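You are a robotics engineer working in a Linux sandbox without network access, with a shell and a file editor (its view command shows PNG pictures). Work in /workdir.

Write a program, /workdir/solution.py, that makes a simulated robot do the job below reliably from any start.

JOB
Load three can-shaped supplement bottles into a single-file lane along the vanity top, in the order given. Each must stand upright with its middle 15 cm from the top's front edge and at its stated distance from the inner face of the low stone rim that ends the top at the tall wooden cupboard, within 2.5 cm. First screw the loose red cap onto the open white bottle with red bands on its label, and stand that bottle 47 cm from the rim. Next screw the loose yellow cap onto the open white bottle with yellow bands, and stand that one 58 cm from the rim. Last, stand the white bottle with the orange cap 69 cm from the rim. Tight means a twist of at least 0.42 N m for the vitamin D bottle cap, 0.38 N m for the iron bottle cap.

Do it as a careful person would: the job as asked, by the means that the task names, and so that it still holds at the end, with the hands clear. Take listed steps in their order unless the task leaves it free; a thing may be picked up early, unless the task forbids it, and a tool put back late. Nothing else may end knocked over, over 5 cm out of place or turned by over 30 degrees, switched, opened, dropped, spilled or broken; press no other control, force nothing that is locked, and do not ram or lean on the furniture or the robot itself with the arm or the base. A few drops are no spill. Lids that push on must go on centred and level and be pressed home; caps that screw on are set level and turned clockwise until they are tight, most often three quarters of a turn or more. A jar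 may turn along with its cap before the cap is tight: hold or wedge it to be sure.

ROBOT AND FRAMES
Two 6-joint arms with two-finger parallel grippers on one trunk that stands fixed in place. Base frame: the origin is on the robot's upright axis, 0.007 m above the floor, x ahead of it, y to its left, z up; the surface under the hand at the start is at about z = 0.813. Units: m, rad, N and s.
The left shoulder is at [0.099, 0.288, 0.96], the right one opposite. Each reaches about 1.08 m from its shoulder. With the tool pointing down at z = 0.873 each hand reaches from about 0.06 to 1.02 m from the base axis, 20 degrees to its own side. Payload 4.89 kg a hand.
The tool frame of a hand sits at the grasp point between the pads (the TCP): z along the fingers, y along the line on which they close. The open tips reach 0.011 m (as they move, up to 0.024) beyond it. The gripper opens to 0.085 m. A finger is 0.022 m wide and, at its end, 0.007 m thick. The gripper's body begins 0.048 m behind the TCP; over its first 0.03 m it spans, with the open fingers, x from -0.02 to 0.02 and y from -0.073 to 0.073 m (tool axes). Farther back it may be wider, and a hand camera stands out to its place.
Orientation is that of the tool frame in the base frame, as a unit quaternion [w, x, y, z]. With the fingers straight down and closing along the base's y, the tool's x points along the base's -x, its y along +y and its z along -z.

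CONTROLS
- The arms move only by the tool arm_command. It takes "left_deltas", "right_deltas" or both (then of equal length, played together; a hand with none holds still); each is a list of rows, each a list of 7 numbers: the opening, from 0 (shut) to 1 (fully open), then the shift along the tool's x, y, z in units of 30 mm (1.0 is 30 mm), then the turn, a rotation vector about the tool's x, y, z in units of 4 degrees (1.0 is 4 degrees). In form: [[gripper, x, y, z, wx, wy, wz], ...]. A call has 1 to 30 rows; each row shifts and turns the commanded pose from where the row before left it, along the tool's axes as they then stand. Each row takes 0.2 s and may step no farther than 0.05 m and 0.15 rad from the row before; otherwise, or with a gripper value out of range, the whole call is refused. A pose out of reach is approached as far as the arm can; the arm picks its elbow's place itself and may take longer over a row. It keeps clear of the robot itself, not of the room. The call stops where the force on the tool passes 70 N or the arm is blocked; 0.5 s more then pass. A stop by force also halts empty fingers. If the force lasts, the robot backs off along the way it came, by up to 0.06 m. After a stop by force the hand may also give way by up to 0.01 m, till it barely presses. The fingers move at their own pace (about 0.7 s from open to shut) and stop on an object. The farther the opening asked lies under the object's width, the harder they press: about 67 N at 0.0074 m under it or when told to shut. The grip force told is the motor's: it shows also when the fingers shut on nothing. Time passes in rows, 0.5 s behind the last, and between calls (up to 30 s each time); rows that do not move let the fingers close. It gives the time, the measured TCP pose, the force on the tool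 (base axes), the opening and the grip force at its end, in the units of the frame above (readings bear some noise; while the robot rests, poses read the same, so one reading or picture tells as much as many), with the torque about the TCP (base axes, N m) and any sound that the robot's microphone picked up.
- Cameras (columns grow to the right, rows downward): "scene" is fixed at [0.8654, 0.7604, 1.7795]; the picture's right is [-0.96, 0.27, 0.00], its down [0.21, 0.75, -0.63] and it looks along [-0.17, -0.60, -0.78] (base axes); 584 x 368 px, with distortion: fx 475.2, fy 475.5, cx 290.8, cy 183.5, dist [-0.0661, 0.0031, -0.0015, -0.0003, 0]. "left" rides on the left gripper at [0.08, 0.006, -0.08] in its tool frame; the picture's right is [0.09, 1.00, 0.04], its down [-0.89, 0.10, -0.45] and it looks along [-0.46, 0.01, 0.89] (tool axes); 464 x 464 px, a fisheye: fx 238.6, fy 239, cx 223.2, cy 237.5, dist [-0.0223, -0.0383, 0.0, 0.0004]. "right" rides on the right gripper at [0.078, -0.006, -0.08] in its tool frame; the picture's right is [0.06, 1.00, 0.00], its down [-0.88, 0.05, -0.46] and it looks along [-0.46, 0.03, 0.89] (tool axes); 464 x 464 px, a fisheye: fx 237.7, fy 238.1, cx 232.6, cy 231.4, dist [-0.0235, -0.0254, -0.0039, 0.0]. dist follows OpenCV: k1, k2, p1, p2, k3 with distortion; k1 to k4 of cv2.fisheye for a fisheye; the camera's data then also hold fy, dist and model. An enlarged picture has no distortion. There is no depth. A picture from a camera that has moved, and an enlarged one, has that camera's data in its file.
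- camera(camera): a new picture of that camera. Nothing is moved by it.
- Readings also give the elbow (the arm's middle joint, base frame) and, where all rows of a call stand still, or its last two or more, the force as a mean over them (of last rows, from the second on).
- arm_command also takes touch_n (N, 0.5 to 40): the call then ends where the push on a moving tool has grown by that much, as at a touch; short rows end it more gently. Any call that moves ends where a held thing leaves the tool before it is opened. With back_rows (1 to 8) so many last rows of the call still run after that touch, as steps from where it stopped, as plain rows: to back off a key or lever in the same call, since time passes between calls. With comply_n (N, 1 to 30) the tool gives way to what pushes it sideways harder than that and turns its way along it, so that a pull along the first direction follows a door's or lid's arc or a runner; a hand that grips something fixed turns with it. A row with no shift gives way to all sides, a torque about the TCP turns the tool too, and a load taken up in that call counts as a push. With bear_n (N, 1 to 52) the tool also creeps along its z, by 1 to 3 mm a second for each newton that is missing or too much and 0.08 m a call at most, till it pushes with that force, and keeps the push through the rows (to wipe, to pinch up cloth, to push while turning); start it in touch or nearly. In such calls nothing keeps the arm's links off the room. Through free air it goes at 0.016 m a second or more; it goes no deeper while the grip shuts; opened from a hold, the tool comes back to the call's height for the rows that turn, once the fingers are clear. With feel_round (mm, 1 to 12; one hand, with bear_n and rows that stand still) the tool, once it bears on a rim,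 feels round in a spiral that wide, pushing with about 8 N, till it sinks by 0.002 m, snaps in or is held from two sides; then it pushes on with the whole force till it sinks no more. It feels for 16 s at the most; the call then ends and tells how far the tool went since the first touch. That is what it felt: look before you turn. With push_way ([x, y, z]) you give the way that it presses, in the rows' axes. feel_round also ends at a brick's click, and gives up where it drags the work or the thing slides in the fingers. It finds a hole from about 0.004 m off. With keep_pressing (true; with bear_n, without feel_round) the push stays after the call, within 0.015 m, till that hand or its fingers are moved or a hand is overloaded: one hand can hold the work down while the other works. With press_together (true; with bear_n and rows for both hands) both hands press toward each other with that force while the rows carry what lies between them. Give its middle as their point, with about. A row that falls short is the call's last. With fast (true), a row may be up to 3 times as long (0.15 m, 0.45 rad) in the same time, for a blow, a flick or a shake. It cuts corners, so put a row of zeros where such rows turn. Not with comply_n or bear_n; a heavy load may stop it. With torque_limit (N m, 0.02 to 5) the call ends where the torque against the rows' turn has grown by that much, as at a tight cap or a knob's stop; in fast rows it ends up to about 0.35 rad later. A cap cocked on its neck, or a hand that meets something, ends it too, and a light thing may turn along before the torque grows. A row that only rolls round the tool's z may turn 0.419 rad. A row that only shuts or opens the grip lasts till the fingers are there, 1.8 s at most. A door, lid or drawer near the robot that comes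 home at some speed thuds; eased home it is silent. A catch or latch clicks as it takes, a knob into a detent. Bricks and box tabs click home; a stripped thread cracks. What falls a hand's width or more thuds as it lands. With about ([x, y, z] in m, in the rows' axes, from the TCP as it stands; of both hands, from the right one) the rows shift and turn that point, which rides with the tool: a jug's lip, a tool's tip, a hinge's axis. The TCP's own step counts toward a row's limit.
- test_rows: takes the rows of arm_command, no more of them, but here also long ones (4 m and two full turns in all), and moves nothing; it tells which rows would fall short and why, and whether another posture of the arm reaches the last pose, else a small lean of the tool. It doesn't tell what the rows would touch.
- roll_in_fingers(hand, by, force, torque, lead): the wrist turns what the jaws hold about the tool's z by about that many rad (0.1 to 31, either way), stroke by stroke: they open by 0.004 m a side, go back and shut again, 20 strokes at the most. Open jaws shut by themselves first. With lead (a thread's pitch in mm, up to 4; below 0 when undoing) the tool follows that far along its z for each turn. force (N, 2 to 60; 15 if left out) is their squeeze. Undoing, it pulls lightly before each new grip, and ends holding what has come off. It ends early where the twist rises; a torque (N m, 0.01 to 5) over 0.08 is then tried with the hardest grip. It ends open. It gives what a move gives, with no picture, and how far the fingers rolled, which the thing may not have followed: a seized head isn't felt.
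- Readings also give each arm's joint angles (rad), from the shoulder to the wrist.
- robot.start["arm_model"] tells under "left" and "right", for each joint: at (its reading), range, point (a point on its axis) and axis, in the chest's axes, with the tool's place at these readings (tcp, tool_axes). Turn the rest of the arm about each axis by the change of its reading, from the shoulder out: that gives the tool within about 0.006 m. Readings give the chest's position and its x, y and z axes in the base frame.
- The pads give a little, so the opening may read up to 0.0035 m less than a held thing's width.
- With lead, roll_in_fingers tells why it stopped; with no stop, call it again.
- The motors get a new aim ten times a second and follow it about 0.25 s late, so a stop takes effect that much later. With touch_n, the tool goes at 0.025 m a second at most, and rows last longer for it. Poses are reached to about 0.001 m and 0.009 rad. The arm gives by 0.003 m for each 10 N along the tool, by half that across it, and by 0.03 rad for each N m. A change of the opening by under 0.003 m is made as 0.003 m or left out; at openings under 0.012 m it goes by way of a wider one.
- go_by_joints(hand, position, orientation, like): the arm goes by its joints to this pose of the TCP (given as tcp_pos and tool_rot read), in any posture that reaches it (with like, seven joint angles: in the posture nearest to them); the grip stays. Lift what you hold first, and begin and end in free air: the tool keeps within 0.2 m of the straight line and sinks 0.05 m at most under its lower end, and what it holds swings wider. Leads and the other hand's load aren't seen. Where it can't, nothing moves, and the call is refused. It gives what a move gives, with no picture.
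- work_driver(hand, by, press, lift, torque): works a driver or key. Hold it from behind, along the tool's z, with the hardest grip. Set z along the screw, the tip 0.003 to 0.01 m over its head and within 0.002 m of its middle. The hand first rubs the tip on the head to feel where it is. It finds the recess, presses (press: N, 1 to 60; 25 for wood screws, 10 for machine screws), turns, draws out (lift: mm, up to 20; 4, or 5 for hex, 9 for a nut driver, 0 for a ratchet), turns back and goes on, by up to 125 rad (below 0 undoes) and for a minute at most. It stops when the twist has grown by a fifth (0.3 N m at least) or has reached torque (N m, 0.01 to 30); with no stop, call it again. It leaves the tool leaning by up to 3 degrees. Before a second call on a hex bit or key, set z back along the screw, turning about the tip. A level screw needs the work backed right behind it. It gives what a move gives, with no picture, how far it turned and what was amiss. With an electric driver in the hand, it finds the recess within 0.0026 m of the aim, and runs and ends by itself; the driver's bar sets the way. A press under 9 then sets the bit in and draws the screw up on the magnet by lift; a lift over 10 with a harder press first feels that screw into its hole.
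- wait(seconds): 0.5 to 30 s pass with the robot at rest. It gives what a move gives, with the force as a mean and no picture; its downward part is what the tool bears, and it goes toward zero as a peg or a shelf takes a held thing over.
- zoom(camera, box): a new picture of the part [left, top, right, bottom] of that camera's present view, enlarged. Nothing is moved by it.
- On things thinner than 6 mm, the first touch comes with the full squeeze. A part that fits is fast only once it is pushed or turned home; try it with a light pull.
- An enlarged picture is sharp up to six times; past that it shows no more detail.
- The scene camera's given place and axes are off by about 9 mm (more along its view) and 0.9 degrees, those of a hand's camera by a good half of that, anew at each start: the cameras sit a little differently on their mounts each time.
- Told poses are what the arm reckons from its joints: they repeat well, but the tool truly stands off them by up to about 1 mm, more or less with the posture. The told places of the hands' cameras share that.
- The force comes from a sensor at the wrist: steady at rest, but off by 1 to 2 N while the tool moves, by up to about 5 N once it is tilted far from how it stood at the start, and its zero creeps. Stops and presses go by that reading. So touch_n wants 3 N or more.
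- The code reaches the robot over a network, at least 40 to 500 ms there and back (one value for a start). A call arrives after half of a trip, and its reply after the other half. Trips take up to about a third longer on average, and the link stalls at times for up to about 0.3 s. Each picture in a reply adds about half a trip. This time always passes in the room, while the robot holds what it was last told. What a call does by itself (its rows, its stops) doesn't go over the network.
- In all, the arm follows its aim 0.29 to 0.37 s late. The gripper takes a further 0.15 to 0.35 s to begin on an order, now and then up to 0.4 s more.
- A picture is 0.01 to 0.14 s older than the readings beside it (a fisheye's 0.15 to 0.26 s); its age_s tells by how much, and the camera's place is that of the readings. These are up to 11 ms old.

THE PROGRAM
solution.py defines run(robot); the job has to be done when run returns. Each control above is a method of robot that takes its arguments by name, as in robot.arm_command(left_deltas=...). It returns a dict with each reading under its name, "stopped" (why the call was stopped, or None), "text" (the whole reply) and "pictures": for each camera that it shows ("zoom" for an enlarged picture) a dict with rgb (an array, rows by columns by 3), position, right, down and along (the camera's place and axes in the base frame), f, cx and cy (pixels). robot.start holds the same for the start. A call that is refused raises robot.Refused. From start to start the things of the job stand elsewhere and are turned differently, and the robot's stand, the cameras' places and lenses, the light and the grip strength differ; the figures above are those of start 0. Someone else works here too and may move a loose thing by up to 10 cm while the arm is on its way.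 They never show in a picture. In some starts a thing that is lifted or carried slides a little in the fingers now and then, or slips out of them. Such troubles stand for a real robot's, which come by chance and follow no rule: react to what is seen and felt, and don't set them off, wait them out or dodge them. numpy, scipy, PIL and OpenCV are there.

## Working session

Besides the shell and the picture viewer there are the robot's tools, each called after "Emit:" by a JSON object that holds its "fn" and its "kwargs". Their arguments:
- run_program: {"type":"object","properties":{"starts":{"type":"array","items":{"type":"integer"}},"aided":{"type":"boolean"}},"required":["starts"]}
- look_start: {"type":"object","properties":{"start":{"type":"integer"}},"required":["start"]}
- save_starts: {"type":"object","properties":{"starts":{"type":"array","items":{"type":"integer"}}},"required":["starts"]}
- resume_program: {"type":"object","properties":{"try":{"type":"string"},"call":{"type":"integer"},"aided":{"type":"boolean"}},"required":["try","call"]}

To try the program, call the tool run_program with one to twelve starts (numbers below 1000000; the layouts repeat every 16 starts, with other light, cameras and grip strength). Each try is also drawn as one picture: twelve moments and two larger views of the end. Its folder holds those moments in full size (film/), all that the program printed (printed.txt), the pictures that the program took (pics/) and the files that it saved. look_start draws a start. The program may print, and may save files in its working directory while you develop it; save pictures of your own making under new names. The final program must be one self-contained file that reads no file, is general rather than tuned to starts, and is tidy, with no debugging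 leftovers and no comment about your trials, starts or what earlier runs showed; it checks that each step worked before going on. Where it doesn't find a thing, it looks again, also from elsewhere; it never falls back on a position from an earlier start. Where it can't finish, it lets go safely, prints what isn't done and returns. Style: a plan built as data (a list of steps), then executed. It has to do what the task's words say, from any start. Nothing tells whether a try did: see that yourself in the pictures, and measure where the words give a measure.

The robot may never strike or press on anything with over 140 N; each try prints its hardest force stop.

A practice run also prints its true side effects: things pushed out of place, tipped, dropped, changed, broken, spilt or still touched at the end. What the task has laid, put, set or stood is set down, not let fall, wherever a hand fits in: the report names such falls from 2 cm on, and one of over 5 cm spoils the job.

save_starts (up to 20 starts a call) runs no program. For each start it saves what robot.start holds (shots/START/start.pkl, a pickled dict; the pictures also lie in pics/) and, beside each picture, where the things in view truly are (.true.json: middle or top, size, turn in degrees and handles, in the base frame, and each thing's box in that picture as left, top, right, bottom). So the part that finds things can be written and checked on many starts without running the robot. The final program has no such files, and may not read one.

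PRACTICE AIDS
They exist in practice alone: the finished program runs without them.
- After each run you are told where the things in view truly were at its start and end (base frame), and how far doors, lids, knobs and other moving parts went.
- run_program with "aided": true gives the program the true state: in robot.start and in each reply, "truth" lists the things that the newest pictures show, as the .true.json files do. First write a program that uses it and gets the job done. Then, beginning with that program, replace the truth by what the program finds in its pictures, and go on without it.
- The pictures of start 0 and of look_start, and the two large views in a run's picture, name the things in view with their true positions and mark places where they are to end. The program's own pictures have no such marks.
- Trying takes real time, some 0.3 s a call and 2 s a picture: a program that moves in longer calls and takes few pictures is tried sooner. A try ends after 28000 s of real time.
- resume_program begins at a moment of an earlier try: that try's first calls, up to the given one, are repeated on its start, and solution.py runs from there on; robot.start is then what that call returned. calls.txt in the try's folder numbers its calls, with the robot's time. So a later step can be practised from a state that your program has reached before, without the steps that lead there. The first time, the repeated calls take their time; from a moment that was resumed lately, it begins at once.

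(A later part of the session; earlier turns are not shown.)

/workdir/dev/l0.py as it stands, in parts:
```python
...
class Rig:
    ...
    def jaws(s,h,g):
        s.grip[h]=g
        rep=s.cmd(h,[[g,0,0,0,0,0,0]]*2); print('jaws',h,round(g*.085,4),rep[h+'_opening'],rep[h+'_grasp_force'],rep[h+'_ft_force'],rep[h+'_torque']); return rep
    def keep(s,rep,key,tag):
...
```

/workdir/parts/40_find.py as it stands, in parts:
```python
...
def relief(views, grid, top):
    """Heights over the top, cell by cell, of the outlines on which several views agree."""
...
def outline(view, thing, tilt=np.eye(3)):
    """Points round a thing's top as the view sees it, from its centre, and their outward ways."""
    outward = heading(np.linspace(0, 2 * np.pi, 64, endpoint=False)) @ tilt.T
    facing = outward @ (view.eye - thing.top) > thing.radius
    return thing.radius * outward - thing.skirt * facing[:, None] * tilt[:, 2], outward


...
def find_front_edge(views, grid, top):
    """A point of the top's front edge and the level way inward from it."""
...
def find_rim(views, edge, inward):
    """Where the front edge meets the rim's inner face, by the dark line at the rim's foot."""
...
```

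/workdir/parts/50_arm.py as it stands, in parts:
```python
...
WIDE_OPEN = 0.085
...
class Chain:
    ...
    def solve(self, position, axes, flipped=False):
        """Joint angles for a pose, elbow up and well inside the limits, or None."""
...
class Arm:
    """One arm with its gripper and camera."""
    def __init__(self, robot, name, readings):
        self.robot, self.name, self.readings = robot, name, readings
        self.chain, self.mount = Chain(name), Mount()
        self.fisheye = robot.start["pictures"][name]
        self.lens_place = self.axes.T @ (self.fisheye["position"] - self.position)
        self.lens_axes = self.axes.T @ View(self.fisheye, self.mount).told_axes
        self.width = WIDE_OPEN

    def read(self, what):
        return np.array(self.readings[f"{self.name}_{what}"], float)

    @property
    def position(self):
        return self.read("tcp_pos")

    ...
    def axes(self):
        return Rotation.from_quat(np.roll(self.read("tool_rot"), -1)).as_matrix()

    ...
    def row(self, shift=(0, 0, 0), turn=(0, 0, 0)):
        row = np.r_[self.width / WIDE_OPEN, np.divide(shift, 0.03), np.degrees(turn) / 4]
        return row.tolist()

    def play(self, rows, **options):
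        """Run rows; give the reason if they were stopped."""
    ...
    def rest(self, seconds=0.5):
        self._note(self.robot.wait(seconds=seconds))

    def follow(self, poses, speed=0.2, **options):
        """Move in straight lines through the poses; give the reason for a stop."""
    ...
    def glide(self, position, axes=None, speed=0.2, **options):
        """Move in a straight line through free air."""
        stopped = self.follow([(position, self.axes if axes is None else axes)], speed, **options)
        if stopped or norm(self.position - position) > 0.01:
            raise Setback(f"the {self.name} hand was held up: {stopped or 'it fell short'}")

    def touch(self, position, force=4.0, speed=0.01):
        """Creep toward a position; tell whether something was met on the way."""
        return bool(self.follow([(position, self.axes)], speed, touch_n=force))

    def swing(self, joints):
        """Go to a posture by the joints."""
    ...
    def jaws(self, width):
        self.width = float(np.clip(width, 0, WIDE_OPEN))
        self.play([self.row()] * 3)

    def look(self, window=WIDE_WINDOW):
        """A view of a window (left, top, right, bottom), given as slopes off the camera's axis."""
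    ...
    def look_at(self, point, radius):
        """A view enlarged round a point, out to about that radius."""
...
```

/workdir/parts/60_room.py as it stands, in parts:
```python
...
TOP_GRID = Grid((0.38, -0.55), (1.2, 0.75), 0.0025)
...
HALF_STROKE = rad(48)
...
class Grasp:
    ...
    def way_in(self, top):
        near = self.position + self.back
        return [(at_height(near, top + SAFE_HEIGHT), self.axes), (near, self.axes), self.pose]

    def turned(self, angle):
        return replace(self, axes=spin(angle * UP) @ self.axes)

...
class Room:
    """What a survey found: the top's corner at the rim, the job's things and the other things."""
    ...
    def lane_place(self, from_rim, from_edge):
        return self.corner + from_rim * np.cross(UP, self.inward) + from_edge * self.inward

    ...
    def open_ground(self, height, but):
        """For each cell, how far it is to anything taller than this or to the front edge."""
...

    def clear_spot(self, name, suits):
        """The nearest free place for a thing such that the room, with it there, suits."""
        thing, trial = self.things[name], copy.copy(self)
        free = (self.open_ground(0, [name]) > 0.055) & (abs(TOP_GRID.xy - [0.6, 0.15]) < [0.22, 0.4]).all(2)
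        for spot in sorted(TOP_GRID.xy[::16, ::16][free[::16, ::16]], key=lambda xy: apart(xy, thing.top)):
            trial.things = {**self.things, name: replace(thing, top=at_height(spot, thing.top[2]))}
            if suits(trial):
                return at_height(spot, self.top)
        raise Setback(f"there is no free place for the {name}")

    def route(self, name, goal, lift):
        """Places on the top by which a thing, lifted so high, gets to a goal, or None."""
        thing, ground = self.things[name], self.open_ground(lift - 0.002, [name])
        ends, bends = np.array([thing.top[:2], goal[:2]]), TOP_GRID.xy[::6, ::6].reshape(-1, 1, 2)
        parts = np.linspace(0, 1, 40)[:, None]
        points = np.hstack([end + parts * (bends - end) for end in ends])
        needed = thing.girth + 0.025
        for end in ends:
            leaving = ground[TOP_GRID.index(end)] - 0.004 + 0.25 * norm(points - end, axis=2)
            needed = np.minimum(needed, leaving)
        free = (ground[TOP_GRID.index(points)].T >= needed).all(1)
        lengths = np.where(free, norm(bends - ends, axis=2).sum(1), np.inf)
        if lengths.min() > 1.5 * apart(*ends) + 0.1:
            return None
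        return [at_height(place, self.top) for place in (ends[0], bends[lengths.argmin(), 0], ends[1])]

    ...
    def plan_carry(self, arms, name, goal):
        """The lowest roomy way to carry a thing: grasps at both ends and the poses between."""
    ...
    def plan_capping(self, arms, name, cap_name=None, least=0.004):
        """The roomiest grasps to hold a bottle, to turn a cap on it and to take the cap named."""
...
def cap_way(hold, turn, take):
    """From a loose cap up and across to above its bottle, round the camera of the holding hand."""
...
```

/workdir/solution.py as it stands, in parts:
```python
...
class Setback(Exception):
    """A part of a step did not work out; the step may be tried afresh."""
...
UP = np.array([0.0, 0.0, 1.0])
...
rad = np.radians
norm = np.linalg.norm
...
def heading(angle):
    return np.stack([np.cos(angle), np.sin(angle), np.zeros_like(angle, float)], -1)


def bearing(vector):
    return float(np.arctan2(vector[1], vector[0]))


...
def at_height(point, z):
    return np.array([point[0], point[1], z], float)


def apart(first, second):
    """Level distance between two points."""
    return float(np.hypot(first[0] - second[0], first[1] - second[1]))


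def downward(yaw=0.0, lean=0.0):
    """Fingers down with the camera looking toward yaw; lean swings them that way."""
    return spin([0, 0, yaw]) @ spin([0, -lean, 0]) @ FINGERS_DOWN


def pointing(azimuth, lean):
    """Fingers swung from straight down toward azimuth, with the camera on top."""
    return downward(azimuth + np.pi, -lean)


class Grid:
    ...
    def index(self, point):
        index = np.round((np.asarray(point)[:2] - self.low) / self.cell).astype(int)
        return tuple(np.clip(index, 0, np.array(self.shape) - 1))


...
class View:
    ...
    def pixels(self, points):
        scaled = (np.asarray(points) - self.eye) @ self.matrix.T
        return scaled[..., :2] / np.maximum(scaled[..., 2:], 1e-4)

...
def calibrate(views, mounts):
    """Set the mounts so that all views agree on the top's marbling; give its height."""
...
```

```bash
cd /workdir && python - <<'E'
s=open('parts/60_room.py').read()
a=s.index("    def clear_spot("); b=s.index("    def route(")
s=s[:a]+'''    def least_shift(self, names, suits):
        """One of the things named and a free place near it such that the room then suits, or None."""
        near = (abs(TOP_GRID.xy - [0.6, 0.15]) < [0.2, 0.4]).all(2)
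        shifts, trial = [], copy.copy(self)
        for name in names:
            thing, free = self.things[name], near & (self.open_ground(0, [name]) > 0.055)
            shifts += [(apart(spot, thing.top) + 0.1 * (thing.kind == "open"), name, tuple(spot))
                       for spot in TOP_GRID.xy[::16, ::16][free[::16, ::16]]]
        for _, name, spot in sorted(shifts)[:45]:
            thing = self.things[name]
            trial.things = {**self.things, name: replace(thing, top=at_height(spot, thing.top[2]))}
            if suits(trial):
                return name, at_height(spot, self.top)
        return None

'''+s[b:]
open('parts/60_room.py','w').write(s)

s=open('parts/50_arm.py').read()
s=s.replace('''    def touch(self, position, force=4.0, speed=0.01):
        """Creep toward a position; tell whether something was met on the way."""
        return bool(self.follow([(position, self.axes)], speed, touch_n=force))
''','''    def touch(self, position, axes=None, force=4.0, speed=0.01):
        """Creep toward a pose; tell whether something was met on the way."""
        stopped = self.follow([(position, self.axes if axes is None else axes)], speed, touch_n=force)
        self.rest()
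        return bool(stopped)

    def ease(self, position, axes):
        """Move gently to a pose at which nothing is to be met."""
        if self.touch(position, axes, 6.0, 0.025) or norm(self.position - position) > 0.005:
            raise Setback(f"the {self.name} hand met something on its way")
''')
s=s.replace('''        self.width = WIDE_OPEN

    def read''','''        self.width = WIDE_OPEN
        self.grasp = None
        self.load = None

    def read''')
open('parts/50_arm.py','w').write(s)
E
cat > parts/70_work.py <<'E'


# ---------------------------------------------------------------- the work

PARKING = {"left": (0.38, 0.55, 1.15), "right": (0.38, -0.40, 1.15)}
SURVEY_HEIGHT = 1.1
# Where each hand stops to look at the top: x, y, and yaw and lean in degrees.
SURVEY = {
    "left": ((0.54, 0.13, 0, 10), (0.54, 0.28, 0, 0), (0.54, 0.43, 0, 5), (0.54, 0.58, -20, 0),
             (0.70, 0.50, 10, 0), (0.70, 0.35, 20, 5), (0.70, 0.20, 0, 0), (0.70, 0.06, -15, 15),
             (0.62, 0.40, -75, 15), (0.68, 0.55, -120, 0), (0.70, 0.42, -150, 10),
             (0.70, 0.26, -150, 0), (0.70, 0.10, -140, 0), (0.76, 0.0, -170, -25),
             (0.76, 0.16, -160, -25), (0.88, 0.30, -150, -22), (0.88, 0.16, -150, -25),
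             (0.86, 0.04, -170, -25)),
    "right": ((0.54, -0.26, 0, 0), (0.54, -0.14, 0, 10), (0.54, -0.02, 10, 0),
              (0.70, -0.02, 10, 10), (0.70, -0.14, 0, 0), (0.72, -0.26, 10, 15),
              (0.62, -0.28, -85, 20), (0.70, -0.05, -80, 20), (0.58, -0.28, 80, -15),
              (0.72, -0.26, 90, -25), (0.70, -0.04, 145, 0), (0.70, -0.20, 155, 5),
              (0.78, -0.26, 155, -25), (0.78, -0.10, 170, -25), (0.85, -0.03, 175, -28),
              (0.88, -0.14, 165, -26), (0.88, -0.25, 150, -22)),
}
RIM_LOOKOUTS = ((0.80, -0.26, 1.16), (0.80, -0.16, 1.08), (0.74, -0.22, 1.12))
RIM_WINDOW = (-0.65, -1.25, 0.65, 0.0)
FIRM = 0.006
LANE_TOLERANCE = 0.012


class Worker:
    """The robot with what it has seen and done."""

    def __init__(self, robot):
        readings = dict(robot.start)
        self.arms = [Arm(robot, name, readings) for name in ("left", "right")]
        self.room = None
        self.frame = None
        self.heights = {}
        self.tight = set()

    # ------------------------------------------------------------ looking

    def look_over(self, arm, offset):
        """Views of one arm's half of the top."""
        for other in self.arms:
            self.park(other)
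        views = []
        for x, y, yaw, lean in SURVEY[arm.name]:
            arm.glide(offset + [x, y, SURVEY_HEIGHT], downward(rad(yaw), rad(lean)))
            arm.rest()
            views.append(arm.look())
        return views

    def find_frame(self, views, offset):
        """The top's front corner at the rim, and the way inward from the front edge."""
        arm, rim_views = self.arms[1], []
        top = calibrate(views, [each.mount for each in self.arms])
        edge, inward = find_front_edge(views, TOP_GRID, top)
        for lookout in RIM_LOOKOUTS:
            arm.glide(offset + lookout, pointing(rad(-80), rad(40)))
            arm.rest()
            rim_views.append(arm.look(RIM_WINDOW))
        return find_rim(rim_views, edge, inward), inward

    def name_of(self, thing, top):
        """Yellow and orange caps look alike in some light; their bottles' heights tell them apart."""
        height, colour = thing.top[2] - top, thing.colour
        if colour == "warm":
            colour = "orange"
            if {"orange bottle", "yellow bottle"} <= self.heights.keys():
                colour = min(("orange", "yellow"), key=lambda c: abs(self.heights[f"{c} bottle"] - height))
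        name = f"{colour} {'cap' if thing.kind == 'cap' else 'bottle'}"
        self.heights.setdefault(name, height)
        return name

    def survey(self, count):
        """Look the whole top over, from slightly different places each time."""
        offset = 0.015 * (heading(2.4 * count) - heading(0.0))
        views = [view for arm in self.arms for view in self.look_over(arm, offset)]
        self.frame = self.frame or self.find_frame(views, offset)
        top, things = self.frame[0][2], {}
        for thing in find_things(views, TOP_GRID, top):
            things.setdefault(self.name_of(thing, top), thing)
        self.room = Room(*self.frame, things, relief(views, TOP_GRID, top))
        self.park(self.arms[1])

    def sight(self, name, *views, free=SLIDING):
        """Make sure that a thing is still about where it was; give how far it is off."""
        thing = self.room.thing(name)
        fitted, _, share = fit_outline(views, thing, free)
        if share < 0.6:
            raise Setback(f"the {name} is not where it was")
        self.room.things[name] = fitted
        return fitted.top - thing.top

    def view_of(self, arm, name):
        return arm.look_at(self.room.thing(name).top, 0.045)

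    # ------------------------------------------------------------ coming and going

    def park(self, arm):
        joints = arm.chain.solve(np.array(PARKING[arm.name]), downward())
        if abs(joints - arm.joints).max() > 0.05:
            arm.swing(joints)
        if arm.width < WIDE_OPEN:
            arm.jaws(WIDE_OPEN)

    def come_near(self, grasp, name):
        """Bring a hand to where it stops short of a thing; give the grasp for the thing as now seen."""
        arm, (high, near, _) = grasp.arm, grasp.way_in(self.room.top)
        arm.swing(arm.chain.solve(*high, grasp.flipped))
        arm.jaws(grasp.width)
        shift = self.sight(name, self.view_of(arm, name))
        arm.grasp = grasp
        arm.glide(*near, speed=0.1)
        arm.rest()
        shift += self.sight(name, self.view_of(arm, name))
        return replace(grasp, position=grasp.position + shift)

    def take(self, grasp, name):
        """Close a hand on a thing; give the grasp as made."""
        arm, grasp = grasp.arm, self.come_near(grasp, name)
        arm.ease(*grasp.pose)
        self.sight(name, self.view_of(arm, name))
        self.grip(arm, 2 * self.room.thing(name).girth)
        return grasp

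    @staticmethod
    def grip(arm, width):
        """Shut the jaws firmly on something about that wide."""
        arm.jaws(width + 0.005)
        arm.jaws(width - FIRM)
        if arm.opening - arm.width < FIRM - 0.003:
            arm.jaws(arm.opening - FIRM)
        if abs(arm.opening - width) > 0.006 or arm.read("grasp_force") < 10:
            raise Setback(f"the {arm.name} hand did not get its grip")

    def withdraw(self, arm):
        """Open a hand and take it away the way it came."""
        grasp, arm.load = arm.grasp, None
        arm.jaws(min(arm.opening + 0.004, grasp.width))
        arm.jaws(grasp.width)
        high, (near, _), _ = grasp.way_in(self.room.top)
        if arm.position[2] < near[2]:
            rise = (near[2] - arm.position[2]) / grasp.back[2]
            arm.glide(arm.position + rise * grasp.back, speed=0.08)
        arm.glide(at_height(arm.position, high[0][2]))
        arm.rest()
        arm.grasp = None

    @staticmethod
    def bear(arm, way):
        """Move a load along a way."""
        width = arm.opening
        stopped = arm.follow(way, speed=0.08)
        if arm.opening < width - 0.003:
            lost, arm.load = arm.load, None
            raise Setback(f"the {lost} slipped out of the fingers")
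        if stopped or norm(arm.position - way[-1][0]) > 0.01:
            raise Setback(f"the {arm.load} was held up: {stopped or 'the hand fell short'}")
        arm.rest()

    def set_down(self, arm, grasp):
        """Lower a load till the top bears it, and leave it there."""
        if not arm.touch(grasp.position - 0.01 * UP, grasp.axes):
            raise Setback(f"the {arm.load} did not meet the top")
        arm.grasp = grasp
        self.withdraw(arm)

    def carry(self, name, goal):
        """Move a thing to a place on the top, by way of another if no hand reaches both."""
        plan = self.room.plan_carry(self.arms, name, goal)
        if plan is None:
            self.shift([name], lambda room: room.plan_carry(self.arms, name, goal)
                       and self.room.plan_carry(self.arms, name, room.things[name].top))
            plan = self.room.plan_carry(self.arms, name, goal)
        if plan is None:
            raise Setback(f"there is no clear way to carry the {name}")
        planned, way, leave = plan
        arm, before = planned.arm, self.room.thing(name).top
        self.park(self.arms[arm is self.arms[0]])
        self.take(planned, name)
        arm.load = name
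        self.bear(arm, [(at_height(arm.position, way[0][0][2]), planned.axes)] + way[1:])
        self.set_down(arm, leave)
        self.room.things[name].top = at_height(goal, before[2])
        self.sight(name, self.view_of(arm, name))

    def shift(self, names, suits):
        """Move one of the things named, as little as will do, so that the room suits."""
        found = self.room.least_shift(names, suits)
        if found is None:
            raise Setback(f"there is no room to work on the {names[0]}")
        self.carry(*found)

    def let_go(self):
        """Put loads back where they were taken and bring both hands clear, the upper one first."""
        for arm in sorted(self.arms, key=lambda each: -each.position[2]):
            if arm.load:
                height = arm.grasp.position[2] + 0.125
                above = [(at_height(arm.position, height), arm.axes),
                         (at_height(arm.grasp.position, height), arm.grasp.axes)]
                self.bear(arm, above)
                self.set_down(arm, arm.grasp)
            elif arm.grasp:
                self.withdraw(arm)

    # ------------------------------------------------------------ capping

    def find_mouth(self, turn, name):
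        """Measure a held bottle's top from both ends of the turning hand's stroke."""
        arm, views = turn.arm, []
        turn = self.come_near(turn, name)
        for angle in (-2 * HALF_STROKE, 0):
            arm.glide(turn.position + 0.035 * UP, turn.turned(angle).axes, speed=0.1)
            arm.rest()
            views.append(self.view_of(arm, name))
        self.sight(name, *views, free=SIZED)
        return self.room.thing(name).top

    def cap_in_hand(self, arm, cap, offset, free):
        """Where the held cap's top lies in tool axes, and how it is tilted."""
        cap = replace(cap, top=arm.position + arm.axes @ offset)
        cap, tilt, share = fit_outline([arm.look_at(cap.top, 0.04)], cap, free)
        if share < 0.5:
            raise Setback("the cap does not sit well in the fingers")
        return arm.axes.T @ (cap.top - arm.position), tilt

    def set_cap_on(self, hold, turn, take, cap_name, mouth):
        """Fetch the cap and lower it, centred and level, till it sinks over the neck."""
        arm = turn.arm
        arm.glide(*turn.way_in(self.room.top)[0])
        take = self.take(take, cap_name)
        arm.load, cap = cap_name, self.room.thing(cap_name)
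        offset, _ = self.cap_in_hand(arm, cap, arm.axes.T @ (cap.top - arm.position), SLIDING)
        self.bear(arm, cap_way(hold, turn, take))
        offset, _ = self.cap_in_hand(arm, cap, offset, SLIDING)
        on_neck = mouth + cap.skirt * UP - turn.axes @ offset
        arm.ease(on_neck + 0.005 * UP, turn.axes)
        if not arm.touch(on_neck - cap.skirt * UP, turn.axes, speed=0.005):
            raise Setback("the cap did not meet the neck")
        if on_neck[2] - arm.position[2] < 0.002:
            arm.play([arm.row()] * 5, bear_n=8, feel_round=3)
        if on_neck[2] - arm.position[2] < 0.002:
            raise Setback("the cap did not go over the neck")
        arm.grasp, arm.load = turn, None
        del self.room.things[cap_name]
        return cap

    def wind_back(self, turn, height, width):
        """Let the cap go, turn back to the start of a stroke and grip it anew."""
        arm = turn.arm
        arm.jaws(width + 0.01)
        arm.glide(at_height(turn.position, height), turn.axes)
        arm.rest()
        self.grip(arm, width)

    def run_down(self, turn):
        """Turn the cap clockwise, stroke by stroke, till it resists."""
        arm, width = turn.arm, turn.arm.opening
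        for _ in range(12):
            rows = [arm.row(turn=(0, 0, 2 * HALF_STROKE / 18))] * 18
            resists = arm.play(rows, bear_n=6, torque_limit=0.2)
            self.wind_back(turn, arm.position[2], width)
            if resists:
                return
        raise Setback("the cap turns without getting tight")

    def tighten(self, holder, turn, twist):
        """Turn on by small steps with the hardest grips; give the twist that the cap has borne."""
        arm, height, width, held = turn.arm, turn.arm.position[2], turn.arm.opening, holder.width
        holder.jaws(0)
        arm.rest()
        zero, borne, now = arm.read("torque")[2], 0.0, 0.0
        arm.jaws(0)
        for _ in range(25):
            step = rad(np.clip(4 * (twist - now), 0.8, 2.5))
            arm.play([arm.row(turn=(0, 0, step))] + [arm.row()] * 3)
            now = arm.read("torque")[2] - zero
            borne = max(borne, now)
            if borne >= twist:
                break
        self.wind_back(turn, height, width)
        holder.jaws(held)
        return borne

    # ------------------------------------------------------------ the steps

    def screw_on(self, colour, twist):
        """Screw the cap of that colour onto its bottle, tighter than twist."""
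        name = f"{colour} bottle"
        bottle = self.room.thing(name)
        cap_name = f"{colour} cap" if bottle.kind == "open" else None
        if not self.room.plan_capping(self.arms, name):
            self.shift([name], lambda room: room.plan_capping(self.arms, name, None, 0.012))
        if not self.room.plan_capping(self.arms, name, cap_name) and cap_name:
            self.shift([name, cap_name], lambda room: room.plan_capping(self.arms, name, cap_name, 0.012))
        plan = self.room.plan_capping(self.arms, name, cap_name)
        if plan is None:
            raise Setback(f"there is no room to cap the {name}")
        hold, turn, take = plan
        self.park(turn.arm)
        self.take(hold, name)
        mouth = self.find_mouth(turn, name)
        turn = replace(turn, position=at_height(mouth, turn.position[2]))
        if cap_name:
            cap = self.set_cap_on(hold, turn, take, cap_name, mouth)
        else:
            cap = bottle
            turn.arm.ease(*turn.pose)
            self.grip(turn.arm, 2 * cap.radius)
        for _ in range(3):
            self.run_down(turn)
            if self.tighten(hold.arm, turn, twist + 0.22) > twist + 0.08:
                break
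        else:
            raise Setback(f"the {colour} cap does not get tight")
        self.room.things[name] = replace(cap, kind="closed", top=at_height(mouth, self.room.top + self.heights[name] + 0.003))
        self.check_seat(hold.arm, turn, name)
        self.tight.add(name)
        self.let_go()

    def check_seat(self, holder, turn, name):
        """See with both cameras that a cap sits level and well down its neck."""
        arm, bottle = turn.arm, self.room.thing(name)
        arm.jaws(turn.width)
        arm.glide(arm.position + 0.04 * UP, turn.turned(-HALF_STROKE).axes, speed=0.08)
        arm.rest()
        bottle, tilt, share = fit_outline([self.view_of(each, name) for each in (arm, holder)], bottle, LOOSE)
        proud = bottle.top[2] - self.room.top - self.heights[name]
        if share < 0.5 or proud > 0.45 * bottle.skirt or tilt[2, 2] < np.cos(rad(5)):
            raise Setback(f"the cap of the {name} does not sit home")
        self.room.things[name] = bottle

    def is_tight(self, colour, twist):
        bottle = self.room.things.get(f"{colour} bottle")
        return f"{colour} bottle" in self.tight and (bottle is None or bottle.kind == "closed")

    def stand(self, colour, from_rim, from_edge):
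        """Stand the bottle with that cap in the lane."""
        name, goal = f"{colour} bottle", self.room.lane_place(from_rim, from_edge)
        self.room.thing(name)
        for other in set(self.room.things) - {name}:
            if apart(self.room.things[other].top, goal) < 0.075:
                self.shift([other], lambda room: apart(room.things[other].top, goal) > 0.1)
        self.carry(name, goal)
        if not self.stands(colour, from_rim, from_edge):
            raise Setback(f"the {name} does not stand in its place")

    def stands(self, colour, from_rim, from_edge):
        bottle = self.room.things.get(f"{colour} bottle")
        return (bottle is not None and bottle.kind == "closed"
                and apart(bottle.top, self.room.lane_place(from_rim, from_edge)) < LANE_TOLERANCE)
E
cat > parts/80_plan.py <<'E'


# ---------------------------------------------------------------- the plan

@dataclass
class Step:
    """What to do, the work that does it, the check that it holds, and their arguments."""
    what: str
    work: callable
    check: callable
    given: dict


PLAN = [
    Step("screw the red cap onto the bottle with red bands",
         Worker.screw_on, Worker.is_tight, dict(colour="red", twist=0.38)),
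    Step("stand that bottle 47 cm from the rim",
         Worker.stand, Worker.stands, dict(colour="red", from_rim=0.47, from_edge=0.15)),
    Step("screw the yellow cap onto the bottle with yellow bands",
         Worker.screw_on, Worker.is_tight, dict(colour="yellow", twist=0.42)),
    Step("stand that bottle 58 cm from the rim",
         Worker.stand, Worker.stands, dict(colour="yellow", from_rim=0.58, from_edge=0.15)),
    Step("stand the bottle with the orange cap 69 cm from the rim",
         Worker.stand, Worker.stands, dict(colour="orange", from_rim=0.69, from_edge=0.15)),
]
ROUNDS = 10


def run(robot):
    """Look, do what does not hold yet, and look again, till all holds or the rounds run out."""
    worker, undone = Worker(robot), list(PLAN)
    for count in range(ROUNDS):
        try:
            worker.let_go()
            worker.survey(count)
            undone = [step for step in PLAN if not step.check(worker, **step.given)]
            if not undone:
                print("All three bottles stand capped in the lane.")
                return
            while undone:
                undone[0].work(worker, **undone[0].given)
                print(f"Done: {undone.pop(0).what}.")
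        except (Setback, robot.Refused) as trouble:
            print(f"Looking again, as {trouble}.")
    try:
        worker.let_go()
    except (Setback, robot.Refused) as trouble:
        print(f"The hands are not clear, as {trouble}.")
    for step in undone:
        print(f"Not done: {step.what}.")
E
cat > dev/debug.py <<'E'

# ======== development hooks ========
import pickle, os, traceback
_L=open('log.txt','w'); _n=[0]; _R={}
def log(*a):
    print('%6.1f'%_R.get('t',0),*[np.round(x,4) if isinstance(x,(np.ndarray,float,np.floating)) else x for x in a],file=_L,flush=True)
np.set_printoptions(suppress=True,linewidth=220)
_fit=fit_outline
def fit_outline(views,thing,free,*a,**k):
    r=_fit(views,thing,free,*a,**k)
    log('fit',_n[0] if len(views)<4 else '',thing.kind,thing.colour,len(views),len(free),'top',r[0].top,'d_mm',np.round((r[0].top-thing.top)*1000,1),'r',r[0].radius,'tilt',round(float(np.degrees(np.arccos(min(1,r[1][2,2])))),1),'share',round(r[2],2))
    if len(views)<4:
        for v in views:
            im=np.ascontiguousarray(v.rgb[...,::-1].astype(np.uint8)); im[v.clear==0]//=2
            for p in v.pixels(r[0].top+outline(v,r[0],r[1])[0]): cv2.circle(im,(int(round(np.clip(p[0],-9,999))),int(round(np.clip(p[1],-9,999)))),1,(0,255,0),-1)
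            cv2.imwrite('f%03d.jpg'%_n[0],im); _n[0]+=1
        pickle.dump(([_pack(v) for v in views],thing.__dict__,free),open('f%03d.pkl'%(_n[0]-len(views)),'wb'))
    return r
def _pack(v): return dict(rgb=v.rgb.astype(np.uint8),told_eye=v.told_eye,told_axes=v.told_axes,lens=v.lens,hand=v.hand,mount=(v.mount.shift,v.mount.turn))
_ft=find_things; _s=[0]
def find_things(views,grid,top,*a):
    pickle.dump(([_pack(v) for v in views],top),open('survey%d.pkl'%_s[0],'wb')); _s[0]+=1
    return _ft(views,grid,top,*a)
_pi=Room.__post_init__
def _post(self):
    pickle.dump((self.corner,self.inward,{k:t.__dict__ for k,t in self.things.items()},self.clutter.astype(np.float32)),open('room%d.pkl'%(_s[0]-1),'wb')); _pi(self)
    log('ROOM',self.corner,np.degrees(bearing(self.inward)),{k:(t.kind,np.round(t.top,3).tolist()) for k,t in self.things.items()},'goals',*[np.round(self.lane_place(d,.15)[:2],3) for d in(.47,.58,.69)])
Room.__post_init__=_post
class _Spy:
    def __init__(s,r): s.r=r; s.start=r.start; s.Refused=r.Refused; s.n=0
    def __getattr__(s,k):
        def f(**kw):
            s.n+=1
            try: rep=getattr(s.r,k)(**kw)
            except s.Refused as e: log('REFUSED',k,e); raise
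            _R['t']=rep.get('time_s',0)
            st=[x.name for x in traceback.extract_stack() if x.name not in('f','play','follow','run','<module>','_run')][-3:]
            if k in('arm_command','go_by_joints') and ('look_over' not in st or rep['stopped']):
                h=kw.get('hand') or ('left' if 'left_deltas' in kw else 'right'); o={a:b for a,b in kw.items() if a not in('left_deltas','right_deltas','hand','position','orientation','like')}
                snd=[l for l in rep['text'].split('\n') if 'sound' in l.lower() or 'heard' in l.lower() or 'felt' in l.lower()]
                log('#%d'%s.n,'/'.join(st),h[0],np.array(rep[h+'_tcp_pos']),'o',rep[h+'_opening'],'g',rep[h+'_grasp_force'],'F',rep[h+'_ft_force'],'Tz',rep[h+'_torque'][2],o or '',('STOP '+rep['stopped']) if rep['stopped'] else '',*snd)
            return rep
        return f
_si=Setback.__init__
def _init(self,*a): _si(self,*a); log('SETBACK',*a)
Setback.__init__=_init
_ch=Worker.cap_in_hand
_run=run
ROUNDS=int(os.environ.get('X',4))
def run(robot): _run(_Spy(robot))
E
cat > mk.sh <<'E'
#!/bin/bash
cd /workdir; cat parts/*.py "$@" > solution.py; python -c "import solution" && wc -l solution.py
E
chmod +x mk.sh; ./mk.sh dev/debug.py; df -h . | tail -1
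```

```text
1460 solution.py
/dev/vda        252G  2.2G   80G   3% /
```

Emit:
{"fn": "run_program", "kwargs": {"starts": [1]}}

```text
start 1: the program ran to its end; ended at 1324 s after 770 calls; force stops 0; side effects: none; picture: runs/010_start1/film.png
truly, at the start (base frame, m): iron bottle middle [0.549, 0.079, 0.851], turned -29.0 degrees; middle of the vanity top top [0.837, 0.063, 0.811], turned -89.0 degrees; vitamin D bottle middle [0.517, 0.299, 0.855], turned 152.0 degrees; vitamin C bottle middle [0.954, -0.102, 0.848], turned -85.0 degrees; vitamin D tablet middle [0.524, 0.294, 0.821], turned 147.0 degrees; vitamin D tablet middle [0.518, 0.308, 0.821], turned 147.0 degrees; vitamin D tablet middle [0.509, 0.296, 0.821], turned 147.0 degrees; cough syrup cap middle [0.53, -0.327, 0.899], turned -158.0 degrees; vitamin D bottle cap middle [0.714, 0.211, 0.817], turned -78.0 degrees; antacid flip lid middle [0.576, -0.378, 0.931], turned to -0.0 degrees (shut 0.0, open 165.0); antacid bottle cap middle [0.576, -0.378, 0.924], turned -149.0 degrees; printer power key middle [0.798, 0.289, 0.855], slid to -0.0 (shut 0.0, open 0.002); next name key middle [0.819, 0.263, 0.855], slid to -0.0 (shut 0.0, open 0.002); iron bottle cap middle [0.711, 0.09, 0.817], turned -90.0 degrees; print key middle [0.84, 0.236, 0.855], slid to -0.0 (shut 0.0, open 0.002); cough syrup bottle middle [0.53, -0.327, 0.858], turned -158.0 degrees
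truly, at the end (base frame, m): 
truly, parts that move: antacid flip lid turns from 0 (shut) to 165 (open) degrees: -0 at the start, -0 to -0 on the way, -0 at the end; printer power key slides from 0 (shut) to 2 (open) mm: -0 at the start, -0 to -0 on the way, -0 at the end; next name key slides from 0 (shut) to 2 (open) mm: -0 at the start, -0 to -0 on the way, -0 at the end; print key slides from 0 (shut) to 2 (open) mm: -0 at the start, -0 to -0 on the way, -0 at the end; spare organizer case lid turns from 0 (shut) to 180 (open) degrees: -0 at the start, -0 to -0 on the way, -0 at the end; scale tare button slides from 0 (shut) to 2 (open) mm: -0 at the start, -0 to -0 on the way, -0 at the end; tape cover turns from 0 (shut) to 115 (open) degrees: -0 at the start, -0 to -0 on the way, -0 at the end; thermometer key slides from 0 (shut) to 2 (open) mm: -0 at the start, -0 to -0 on the way, -0 at the end
Done: screw the red cap onto the bottle with red bands.
Looking again, as the red bottle is not where it was.
Done: stand that bottle 47 cm from the rim.
Looking again, as the yellow bottle is not where it was.
Looking again, as the yellow bottle is not where it was.
Done: screw the yellow cap onto the bottle with yellow bands.
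Done: stand that bottle 58 cm from the rim.
Done: stand the bottle with the orange cap 69 cm from the rim.
```

```bash
cd /workdir && wc -l parts/*; grep -v "park/" runs/010_start1/log.txt | sed -n 9,125p | cut -c1-210
```

```text
   19 parts/10_head.py
   70 parts/20_geometry.py
  203 parts/30_views.py
  252 parts/40_find.py
  225 parts/50_arm.py
  240 parts/60_room.py
  351 parts/70_work.py
   50 parts/80_plan.py
 1410 total
   0.0 fit  cap red 35 4 top [0.7115 0.0894 0.8233] d_mm [ 1.5 -0.6  3.2] r 0.0218 tilt 0.0 share 1.0
   0.0 fit  cap yellow 35 4 top [1.0266 0.2169 0.8359] d_mm [-0.9 -0.6  6.9] r 0.0247 tilt 0.0 share 0.59
   0.0 ROOM [ 0.5124 -0.7268  0.8111] 1.3748 {'red bottle': ('open', [0.549, 0.078, 0.891]), 'yellow bottle': ('open', [0.517, 0.299, 0.899]), 'orange bottle': ('closed', [0.954, -0.103, 0.889]), 'yellow cap': 
 202.8 #123 take/come_near/swing l [0.5039 0.1236 1.0209] o 0.0852 g 0.0 F [-2.7, 0.7, -0.8] Tz 0.16  
 206.1 #125 take/come_near/jaws l [0.504  0.1236 1.021 ] o 0.0704 g 0.0 F [-2.9, 0.6, -1.2] Tz 0.19  
   0.0 fit 0 open red 1 2 top [0.5483 0.0789 0.8912] d_mm [-1.   0.5  0. ] r 0.0167 tilt 0.0 share 0.86
 208.8 #127 take/come_near/glide l [0.504  0.1235 0.9359] o 0.0704 g 0.0 F [-3.0, 0.7, -1.4] Tz 0.19  
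   0.0 fit 1 open red 1 2 top [0.5482 0.0788 0.8912] d_mm [-0.1 -0.1  0. ] r 0.0167 tilt 0.0 share 1.0
 215.9 #130 take/ease/touch l [0.5461 0.0818 0.8509] o 0.0704 g 0.1 F [-3.5, 0.6, -0.3] Tz 0.28 {'touch_n': 6.0} 
   0.0 fit 2 open red 1 2 top [0.5477 0.0796 0.8912] d_mm [-0.5  0.8  0. ] r 0.0167 tilt 0.0 share 1.0
 219.5 #133 take/grip/jaws l [0.5461 0.0819 0.8509] o 0.0492 g 0.0 F [-3.3, 1.4, -1.1] Tz 0.15  
 221.5 #134 take/grip/jaws l [0.546  0.082  0.8509] o 0.0476 g 88.5 F [-3.4, 1.1, -0.7] Tz 0.19  
 225.1 #135 find_mouth/come_near/swing r [0.5488 0.0788 1.0207] o 0.0852 g 0.0 F [0.2, -0.2, 0.1] Tz 0.03  
 228.2 #137 find_mouth/come_near/jaws r [0.5491 0.0784 1.021 ] o 0.062 g 0.1 F [0.0, -0.1, 0.1] Tz 0.02  
   0.0 fit 3 open red 1 2 top [0.5494 0.0786 0.8912] d_mm [ 1.7 -1.   0. ] r 0.0167 tilt 0.0 share 1.0
 230.1 #139 find_mouth/come_near/glide r [0.5497 0.0782 1.0033] o 0.0624 g 0.3 F [0.4, 0.1, 0.1] Tz 0.02  
   0.0 fit 4 open red 1 2 top [0.5491 0.0786 0.8912] d_mm [-0.3 -0.   0. ] r 0.0167 tilt 0.0 share 1.0
 235.7 #142 screw_on/find_mouth/glide r [0.5504 0.0779 0.9381] o 0.0624 g 0.0 F [0.4, 0.2, 0.1] Tz 0.02  
 241.2 #145 screw_on/find_mouth/glide r [0.5503 0.078  0.9383] o 0.0624 g 0.1 F [0.3, 0.2, -0.2] Tz 0.01  
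   0.0 fit 5 open red 2 4 top [0.5493 0.0788 0.8916] d_mm [0.2 0.2 0.5] r 0.0171 tilt 0.0 share 0.95
 244.8 #148 screw_on/set_cap_on/glide r [0.5505 0.0778 1.0206] o 0.0624 g 0.0 F [0.7, 0.1, -0.4] Tz 0.0  
 246.7 #149 take/come_near/swing r [0.7117 0.0891 1.0212] o 0.0624 g 0.0 F [0.6, 0.1, -0.3] Tz 0.02  
 249.4 #151 take/come_near/jaws r [0.7113 0.0892 1.0214] o 0.0624 g 0.1 F [0.4, 0.2, -0.1] Tz 0.02  
   0.0 fit 7 cap red 1 2 top [0.7112 0.0894 0.8233] d_mm [-0.3 -0.   0. ] r 0.0218 tilt 0.0 share 0.98
 252.2 #153 take/come_near/glide r [0.7118 0.0897 0.9345] o 0.0624 g 0.1 F [0.0, -0.2, 0.1] Tz 0.01  
   0.0 fit 8 cap red 1 2 top [0.7113 0.0897 0.8233] d_mm [0.1 0.3 0. ] r 0.0218 tilt 0.0 share 1.0
 259.1 #156 take/ease/touch r [0.7113 0.0899 0.8341] o 0.0624 g 0.0 F [0.4, 0.2, 0.4] Tz 0.01 {'touch_n': 6.0} 
   0.0 fit 9 cap red 1 2 top [0.7108 0.0895 0.8233] d_mm [-0.5 -0.1  0. ] r 0.0218 tilt 0.0 share 0.92
 262.6 #159 take/grip/jaws r [0.7113 0.0899 0.8341] o 0.0492 g 0.1 F [0.6, 0.1, 0.1] Tz 0.01  
 264.5 #160 take/grip/jaws r [0.7113 0.0899 0.8343] o 0.044 g 52.9 F [0.3, 0.3, 0.1] Tz 0.01  
   0.0 fit 10 cap red 1 2 top [0.7109 0.0895 0.8233] d_mm [ 0.2 -0.1  0. ] r 0.0218 tilt 0.0 share 0.88
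 269.8 #162 screw_on/set_cap_on/bear r [0.549  0.0795 0.9381] o 0.044 g 52.5 F [0.4, 0.2, -0.3] Tz 0.01  
   0.0 fit 11 cap red 1 2 top [0.5485 0.0795 0.9271] d_mm [-0.4  0.5  0. ] r 0.0218 tilt 0.0 share 0.64
 273.8 #165 set_cap_on/ease/touch r [0.5499 0.0783 0.9198] o 0.044 g 53.1 F [0.1, 0.2, -0.1] Tz 0.02 {'touch_n': 6.0} 
 277.6 #167 screw_on/set_cap_on/touch r [0.5496 0.0786 0.9145] o 0.044 g 52.6 F [0.3, 0.2, 0.7] Tz 0.01 {'touch_n': 4.0} STOP stopped in row 9 (right hand): the force on the tool changed by as much as was asked
 283.2 #169 _run_code/screw_on/set_cap_on r [0.5492 0.0795 0.9084] o 0.044 g 52.8 F [-0.1, -0.1, 0.3] Tz 0.01 {'bear_n': 8, 'feel_round': 3} STOP stopped in row 5 (right hand): it sank and bears again, or is he
 287.6 #170 _run_code/screw_on/run_down r [0.5494 0.0799 0.9072] o 0.044 g 52.3 F [-0.7, -1.1, 6.1] Tz 0.03 {'bear_n': 6, 'torque_limit': 0.2} 
 289.9 #171 run_down/wind_back/jaws r [0.5491 0.0799 0.9072] o 0.0536 g 0.1 F [0.3, 0.2, -0.5] Tz 0.01  
 293.8 #172 run_down/wind_back/glide r [0.5493 0.0781 0.9047] o 0.0536 g 0.1 F [0.2, 0.3, 0.1] Tz 0.01  
 296.9 #174 wind_back/grip/jaws r [0.5493 0.0781 0.9046] o 0.0488 g 0.0 F [0.1, 0.6, 0.0] Tz 0.0  
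 298.8 #175 wind_back/grip/jaws r [0.5492 0.0788 0.9051] o 0.044 g 52.1 F [1.2, 3.0, -0.2] Tz 0.0  
 303.3 #176 _run_code/screw_on/run_down r [0.5492 0.0789 0.904 ] o 0.044 g 52.5 F [-0.4, 2.0, 5.4] Tz 0.02 {'bear_n': 6, 'torque_limit': 0.2} 
 305.6 #177 run_down/wind_back/jaws r [0.5492 0.079  0.904 ] o 0.0544 g 0.1 F [0.2, 0.3, -0.2] Tz 0.01  
 309.4 #178 run_down/wind_back/glide r [0.5492 0.0783 0.9008] o 0.0548 g 0.3 F [-0.1, 0.0, -0.3] Tz 0.0  
 312.6 #180 wind_back/grip/jaws r [0.5492 0.0783 0.9009] o 0.0496 g 0.1 F [0.0, 0.0, -0.5] Tz 0.01  
 314.7 #181 wind_back/grip/jaws r [0.5491 0.0787 0.9014] o 0.0436 g 43.7 F [-1.2, 3.8, 1.7] Tz 0.01  
 319.2 #182 _run_code/screw_on/run_down r [0.5492 0.0792 0.9002] o 0.0436 g 43.5 F [-0.2, 2.2, 5.6] Tz 0.02 {'bear_n': 6, 'torque_limit': 0.2} 
 321.5 #183 run_down/wind_back/jaws r [0.5492 0.0793 0.9003] o 0.0544 g 0.1 F [0.1, 0.3, -0.1] Tz 0.01  
 325.3 #184 run_down/wind_back/glide r [0.5493 0.0782 0.897 ] o 0.054 g 0.0 F [0.1, 0.3, -0.4] Tz 0.01  
 328.4 #186 wind_back/grip/jaws r [0.5493 0.0782 0.897 ] o 0.0492 g 0.0 F [0.3, 0.5, -0.3] Tz 0.0  
 330.3 #187 wind_back/grip/jaws r [0.5494 0.0788 0.8975] o 0.0436 g 43.4 F [0.7, 2.7, 1.2] Tz 0.0  
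 334.2 #188 _run_code/screw_on/run_down r [0.5491 0.0785 0.8967] o 0.0436 g 43.7 F [0.6, 0.6, 0.2] Tz 0.17 {'bear_n': 6, 'torque_limit': 0.2} STOP stopped in row 15 (right hand): the torque grew by the amount a
 336.1 #189 run_down/wind_back/jaws r [0.549  0.0785 0.8967] o 0.0544 g 0.6 F [0.2, 0.1, 0.0] Tz 0.02  
 339.4 #190 run_down/wind_back/glide r [0.5491 0.0786 0.8968] o 0.054 g 0.1 F [0.1, 0.4, -0.4] Tz 0.01  
 342.5 #192 wind_back/grip/jaws r [0.5491 0.0786 0.8968] o 0.0492 g 0.0 F [0.1, 0.3, -0.4] Tz 0.01  
 344.6 #193 wind_back/grip/jaws r [0.5491 0.0788 0.897 ] o 0.0436 g 52.7 F [0.3, 0.5, -0.2] Tz 0.02  
 346.1 #194 screw_on/tighten/jaws l [0.5456 0.082  0.851 ] o 0.0476 g 87.8 F [-3.2, 0.3, -1.0] Tz 0.19  
 348.9 #196 screw_on/tighten/jaws r [0.5491 0.0789 0.8971] o 0.0436 g 89.1 F [0.1, 0.0, -0.2] Tz 0.01  
 350.6 #197 _run_code/screw_on/tighten r [0.5489 0.0788 0.897 ] o 0.0436 g 88.5 F [-0.8, -0.5, 2.2] Tz 0.57  
 352.2 #198 _run_code/screw_on/tighten r [0.5491 0.0787 0.8971] o 0.0436 g 88.0 F [-2.1, 0.2, 2.3] Tz 0.75  
 354.1 #199 tighten/wind_back/jaws r [0.5492 0.0787 0.8971] o 0.054 g 0.2 F [-0.1, 0.3, 0.0] Tz 0.01  
 355.6 #200 tighten/wind_back/glide r [0.5494 0.0787 0.896 ] o 0.054 g 0.1 F [0.3, 0.4, -0.1] Tz 0.01  
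 358.7 #202 wind_back/grip/jaws r [0.5494 0.0787 0.8961] o 0.0492 g 0.0 F [0.4, 0.2, -0.2] Tz 0.01  
 360.8 #203 wind_back/grip/jaws r [0.5494 0.0789 0.8963] o 0.0436 g 53.3 F [0.3, 0.4, 0.0] Tz 0.02  
 362.3 #204 screw_on/tighten/jaws l [0.5456 0.0821 0.851 ] o 0.0476 g 88.4 F [-2.7, 0.2, -0.6] Tz 0.16  
 364.4 #205 screw_on/check_seat/jaws r [0.5494 0.0789 0.8963] o 0.0624 g 0.0 F [0.2, 0.7, -0.2] Tz 0.0  
 367.1 #206 screw_on/check_seat/glide r [0.549  0.0784 0.936 ] o 0.0624 g 0.1 F [0.2, 0.4, -0.7] Tz 0.0  
   0.0 fit 12 closed red 2 5 top [0.5482 0.079  0.8933] d_mm [-1.1  0.2 -0.9] r 0.0218 tilt 0.3 share 0.95
 370.6 #210 let_go/withdraw/jaws r [0.5491 0.0784 0.936 ] o 0.0624 g 0.1 F [0.2, 0.5, -0.6] Tz -0.01  
 372.2 #211 let_go/withdraw/jaws r [0.5491 0.0784 0.936 ] o 0.0624 g 0.1 F [0.2, 0.5, -0.6] Tz 0.0  
 374.4 #212 let_go/withdraw/glide r [0.5489 0.0784 1.0035] o 0.0624 g 0.1 F [0.1, 0.5, -0.4] Tz 0.0  
 376.0 #213 let_go/withdraw/glide r [0.5489 0.0784 1.021 ] o 0.0624 g 0.0 F [0.0, 0.4, -0.8] Tz 0.0  
 379.1 #215 let_go/withdraw/jaws l [0.5456 0.0821 0.851 ] o 0.052 g 0.1 F [-2.8, 0.6, -0.4] Tz 0.17  
 381.0 #216 let_go/withdraw/jaws l [0.5456 0.0821 0.851 ] o 0.0708 g 0.0 F [-2.5, 0.5, -0.4] Tz 0.15  
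 383.6 #217 let_go/withdraw/glide l [0.5031 0.124  0.9357] o 0.0708 g 0.1 F [-3.0, 1.1, -1.0] Tz 0.11  
 385.5 #218 let_go/withdraw/glide l [0.5033 0.1238 1.0214] o 0.0708 g 0.0 F [-3.0, 0.8, -0.8] Tz 0.12  
 398.4 #223 take/come_near/swing r [0.5482 0.0788 1.0214] o 0.0624 g 0.0 F [0.3, 0.0, -0.4] Tz 0.01  
 401.5 #225 take/come_near/jaws r [0.5482 0.0788 1.0213] o 0.0712 g 0.1 F [0.3, 0.0, -0.4] Tz 0.0  
   0.0 fit 14 closed red 1 2 top [0.5495 0.0789 0.8933] d_mm [ 1.3 -0.1  0. ] r 0.0218 tilt 0.0 share 1.0
 404.0 #227 take/come_near/glide r [0.5484 0.079  0.9468] o 0.0712 g 0.0 F [0.5, 0.3, 0.3] Tz 0.01  
   0.0 fit 15 closed red 1 2 top [0.5492 0.0792 0.8933] d_mm [-0.3  0.3  0. ] r 0.0218 tilt 0.0 share 1.0
 410.4 #230 take/ease/touch r [0.5491 0.08   0.862 ] o 0.0712 g 0.1 F [0.1, 0.4, 0.1] Tz 0.02 {'touch_n': 6.0} 
   0.0 fit 16 closed red 1 2 top [0.5505 0.0796 0.8933] d_mm [1.3 0.5 0. ] r 0.0218 tilt 0.0 share 0.46
   0.0 SETBACK the red bottle is not where it was
 413.5 #233 let_go/withdraw/jaws r [0.5492 0.08   0.862 ] o 0.0712 g 0.1 F [0.0, 0.4, 0.2] Tz 0.02  
 415.0 #234 let_go/withdraw/jaws r [0.5492 0.08   0.862 ] o 0.0712 g 0.1 F [-0.1, 0.6, 0.2] Tz 0.02  
 417.5 #235 let_go/withdraw/glide r [0.5496 0.08   0.9472] o 0.0712 g 0.1 F [0.3, 0.3, -0.3] Tz 0.0  
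 419.2 #236 let_go/withdraw/glide r [0.5495 0.0805 1.021 ] o 0.0712 g 0.0 F [0.1, 0.3, -0.5] Tz -0.01  
   0.0 fit  closed warm 35 4 top [ 0.9543 -0.1027  0.8888] d_mm [-0.7 -0.2  5.8] r 0.022 tilt 0.0 share 1.0
   0.0 fit  open yellow 35 4 top [0.5173 0.2986 0.8989] d_mm [-0.2  1.1  3.8] r 0.0186 tilt 0.0 share 1.0
   0.0 fit  closed red 35 4 top [0.549  0.0784 0.8936] d_mm [1.5 0.9 4.5] r 0.0218 tilt 0.0 share 0.98
   0.0 fit  closed warm 35 4 top [ 1.1739 -0.0675  0.9176] d_mm [-1.1 -5.   1.5] r 0.0143 tilt 0.0 share 0.32
   0.0 fit  cap yellow 35 4 top [0.7137 0.2101 0.8232] d_mm [1.2 0.1 3.2] r 0.024 tilt 0.0 share 1.0
   0.0 fit  cap yellow 35 4 top [1.0271 0.2172 0.8357] d_mm [-0.4 -0.3  6.6] r 0.0244 tilt 0.0 share 0.61
   0.0 ROOM [ 0.5124 -0.7268  0.8111] 1.3748 {'orange bottle': ('closed', [0.954, -0.103, 0.889]), 'yellow bottle': ('open', [0.517, 0.299, 0.899]), 'red bottle': ('closed', [0.549, 0.078, 0.894]), 'yellow cap'
 590.1 #350 take/come_near/swing r [0.5491 0.0798 1.0211] o 0.0852 g 0.1 F [0.1, 0.1, 0.1] Tz -0.01  
 593.3 #352 take/come_near/jaws r [0.5485 0.0786 1.0208] o 0.0712 g 0.4 F [-0.1, 0.0, -0.1] Tz 0.0  
   0.0 fit 17 closed red 1 2 top [0.5492 0.0788 0.8936] d_mm [0.1 0.4 0. ] r 0.0218 tilt 0.0 share 1.0
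 595.8 #354 take/come_near/glide r [0.5497 0.0784 0.9483] o 0.0712 g 0.1 F [-0.2, 0.2, -0.2] Tz 0.0  
   0.0 fit 18 closed red 1 2 top [0.549  0.0788 0.8936] d_mm [-0.2  0.   0. ] r 0.0218 tilt 0.0 share 1.0
 602.3 #357 take/ease/touch r [0.5497 0.0785 0.8613] o 0.0712 g 0.0 F [-0.4, 0.1, 0.5] Tz 0.01 {'touch_n': 6.0} 
   0.0 fit 19 closed red 1 2 top [0.5488 0.0789 0.8936] d_mm [-0.2  0.1  0. ] r 0.0218 tilt 0.0 share 0.65
 606.1 #360 take/grip/jaws r [0.5497 0.0785 0.8614] o 0.0544 g 0.1 F [-0.2, 0.1, 0.4] Tz 0.01  
 608.1 #361 take/grip/jaws r [0.5497 0.0785 0.8616] o 0.0472 g 35.2 F [-0.1, 0.2, 0.3] Tz 0.01  
 614.6 #362 stand/carry/bear r [ 0.6516 -0.2541  0.8768] o 0.0472 g 35.7 F [-0.3, 0.2, -0.5] Tz 0.0  
 618.7 #364 carry/set_down/touch r [ 0.6511 -0.2538  0.8618] o 0.0472 g 36.0 F [0.2, 0.3, 0.3] Tz 0.01 {'touch_n': 4.0} STOP stopped in row 10 (right hand): the force on the tool changed by as much as was asked
 621.8 #366 set_down/withdraw/jaws r [ 0.6511 -0.2538  0.8618] o 0.0512 g 0.0 F [0.0, 0.2, 0.2] Tz 0.02  
 623.6 #367 set_down/withdraw/jaws r [ 0.6511 -0.2538  0.8618] o 0.0712 g 0.2 F [0.1, -0.1, 0.3] Tz 0.02  
 626.1 #368 set_down/withdraw/glide r [ 0.6513 -0.2534  0.9473] o 0.0712 g 0.0 F [0.2, 0.0, -0.6] Tz -0.01  
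 627.8 #369 set_down/withdraw/glide r [ 0.6516 -0.2538  1.0213] o 0.0712 g 0.2 F [0.2, 0.3, -0.3] Tz 0.0  
   0.0 fit 20 closed red 1 2 top [ 0.651  -0.2541  0.8936] d_mm [-0.1 -0.8  0. ] r 0.0218 tilt 0.0 share 1.0
 635.2 #372 take/come_near/swing r [0.5175 0.2349 1.0213] o 0.0712 g 0.1 F [-2.6, 3.7, -2.0] Tz -0.36  
 637.9 #374 take/come_near/jaws r [0.5175 0.2347 1.0212] o 0.074 g 0.0 F [-2.6, 3.7, -1.9] Tz -0.36  
   0.0 fit 21 open yellow 1 2 top [0.5173 0.2983 0.8989] d_mm [ 0.  -0.3  0. ] r 0.0186 tilt 0.0 share 1.0
 640.6 #376 take/come_near/glide r [0.5177 0.2347 0.9364] o 0.074 g 0.1 F [-2.9, 3.6, -1.6] Tz -0.4  
   0.0 fit 22 open yellow 1 2 top [0.5175 0.2984 0.8989] d_mm [0.1 0.1 0. ] r 0.0186 tilt 0.0 share 1.0
 647.7 #379 take/ease/touch r [0.5172 0.2941 0.8511] o 0.074 g 0.1 F [-2.9, 3.6, -1.9] Tz -0.41 {'touch_n': 6.0} 
```

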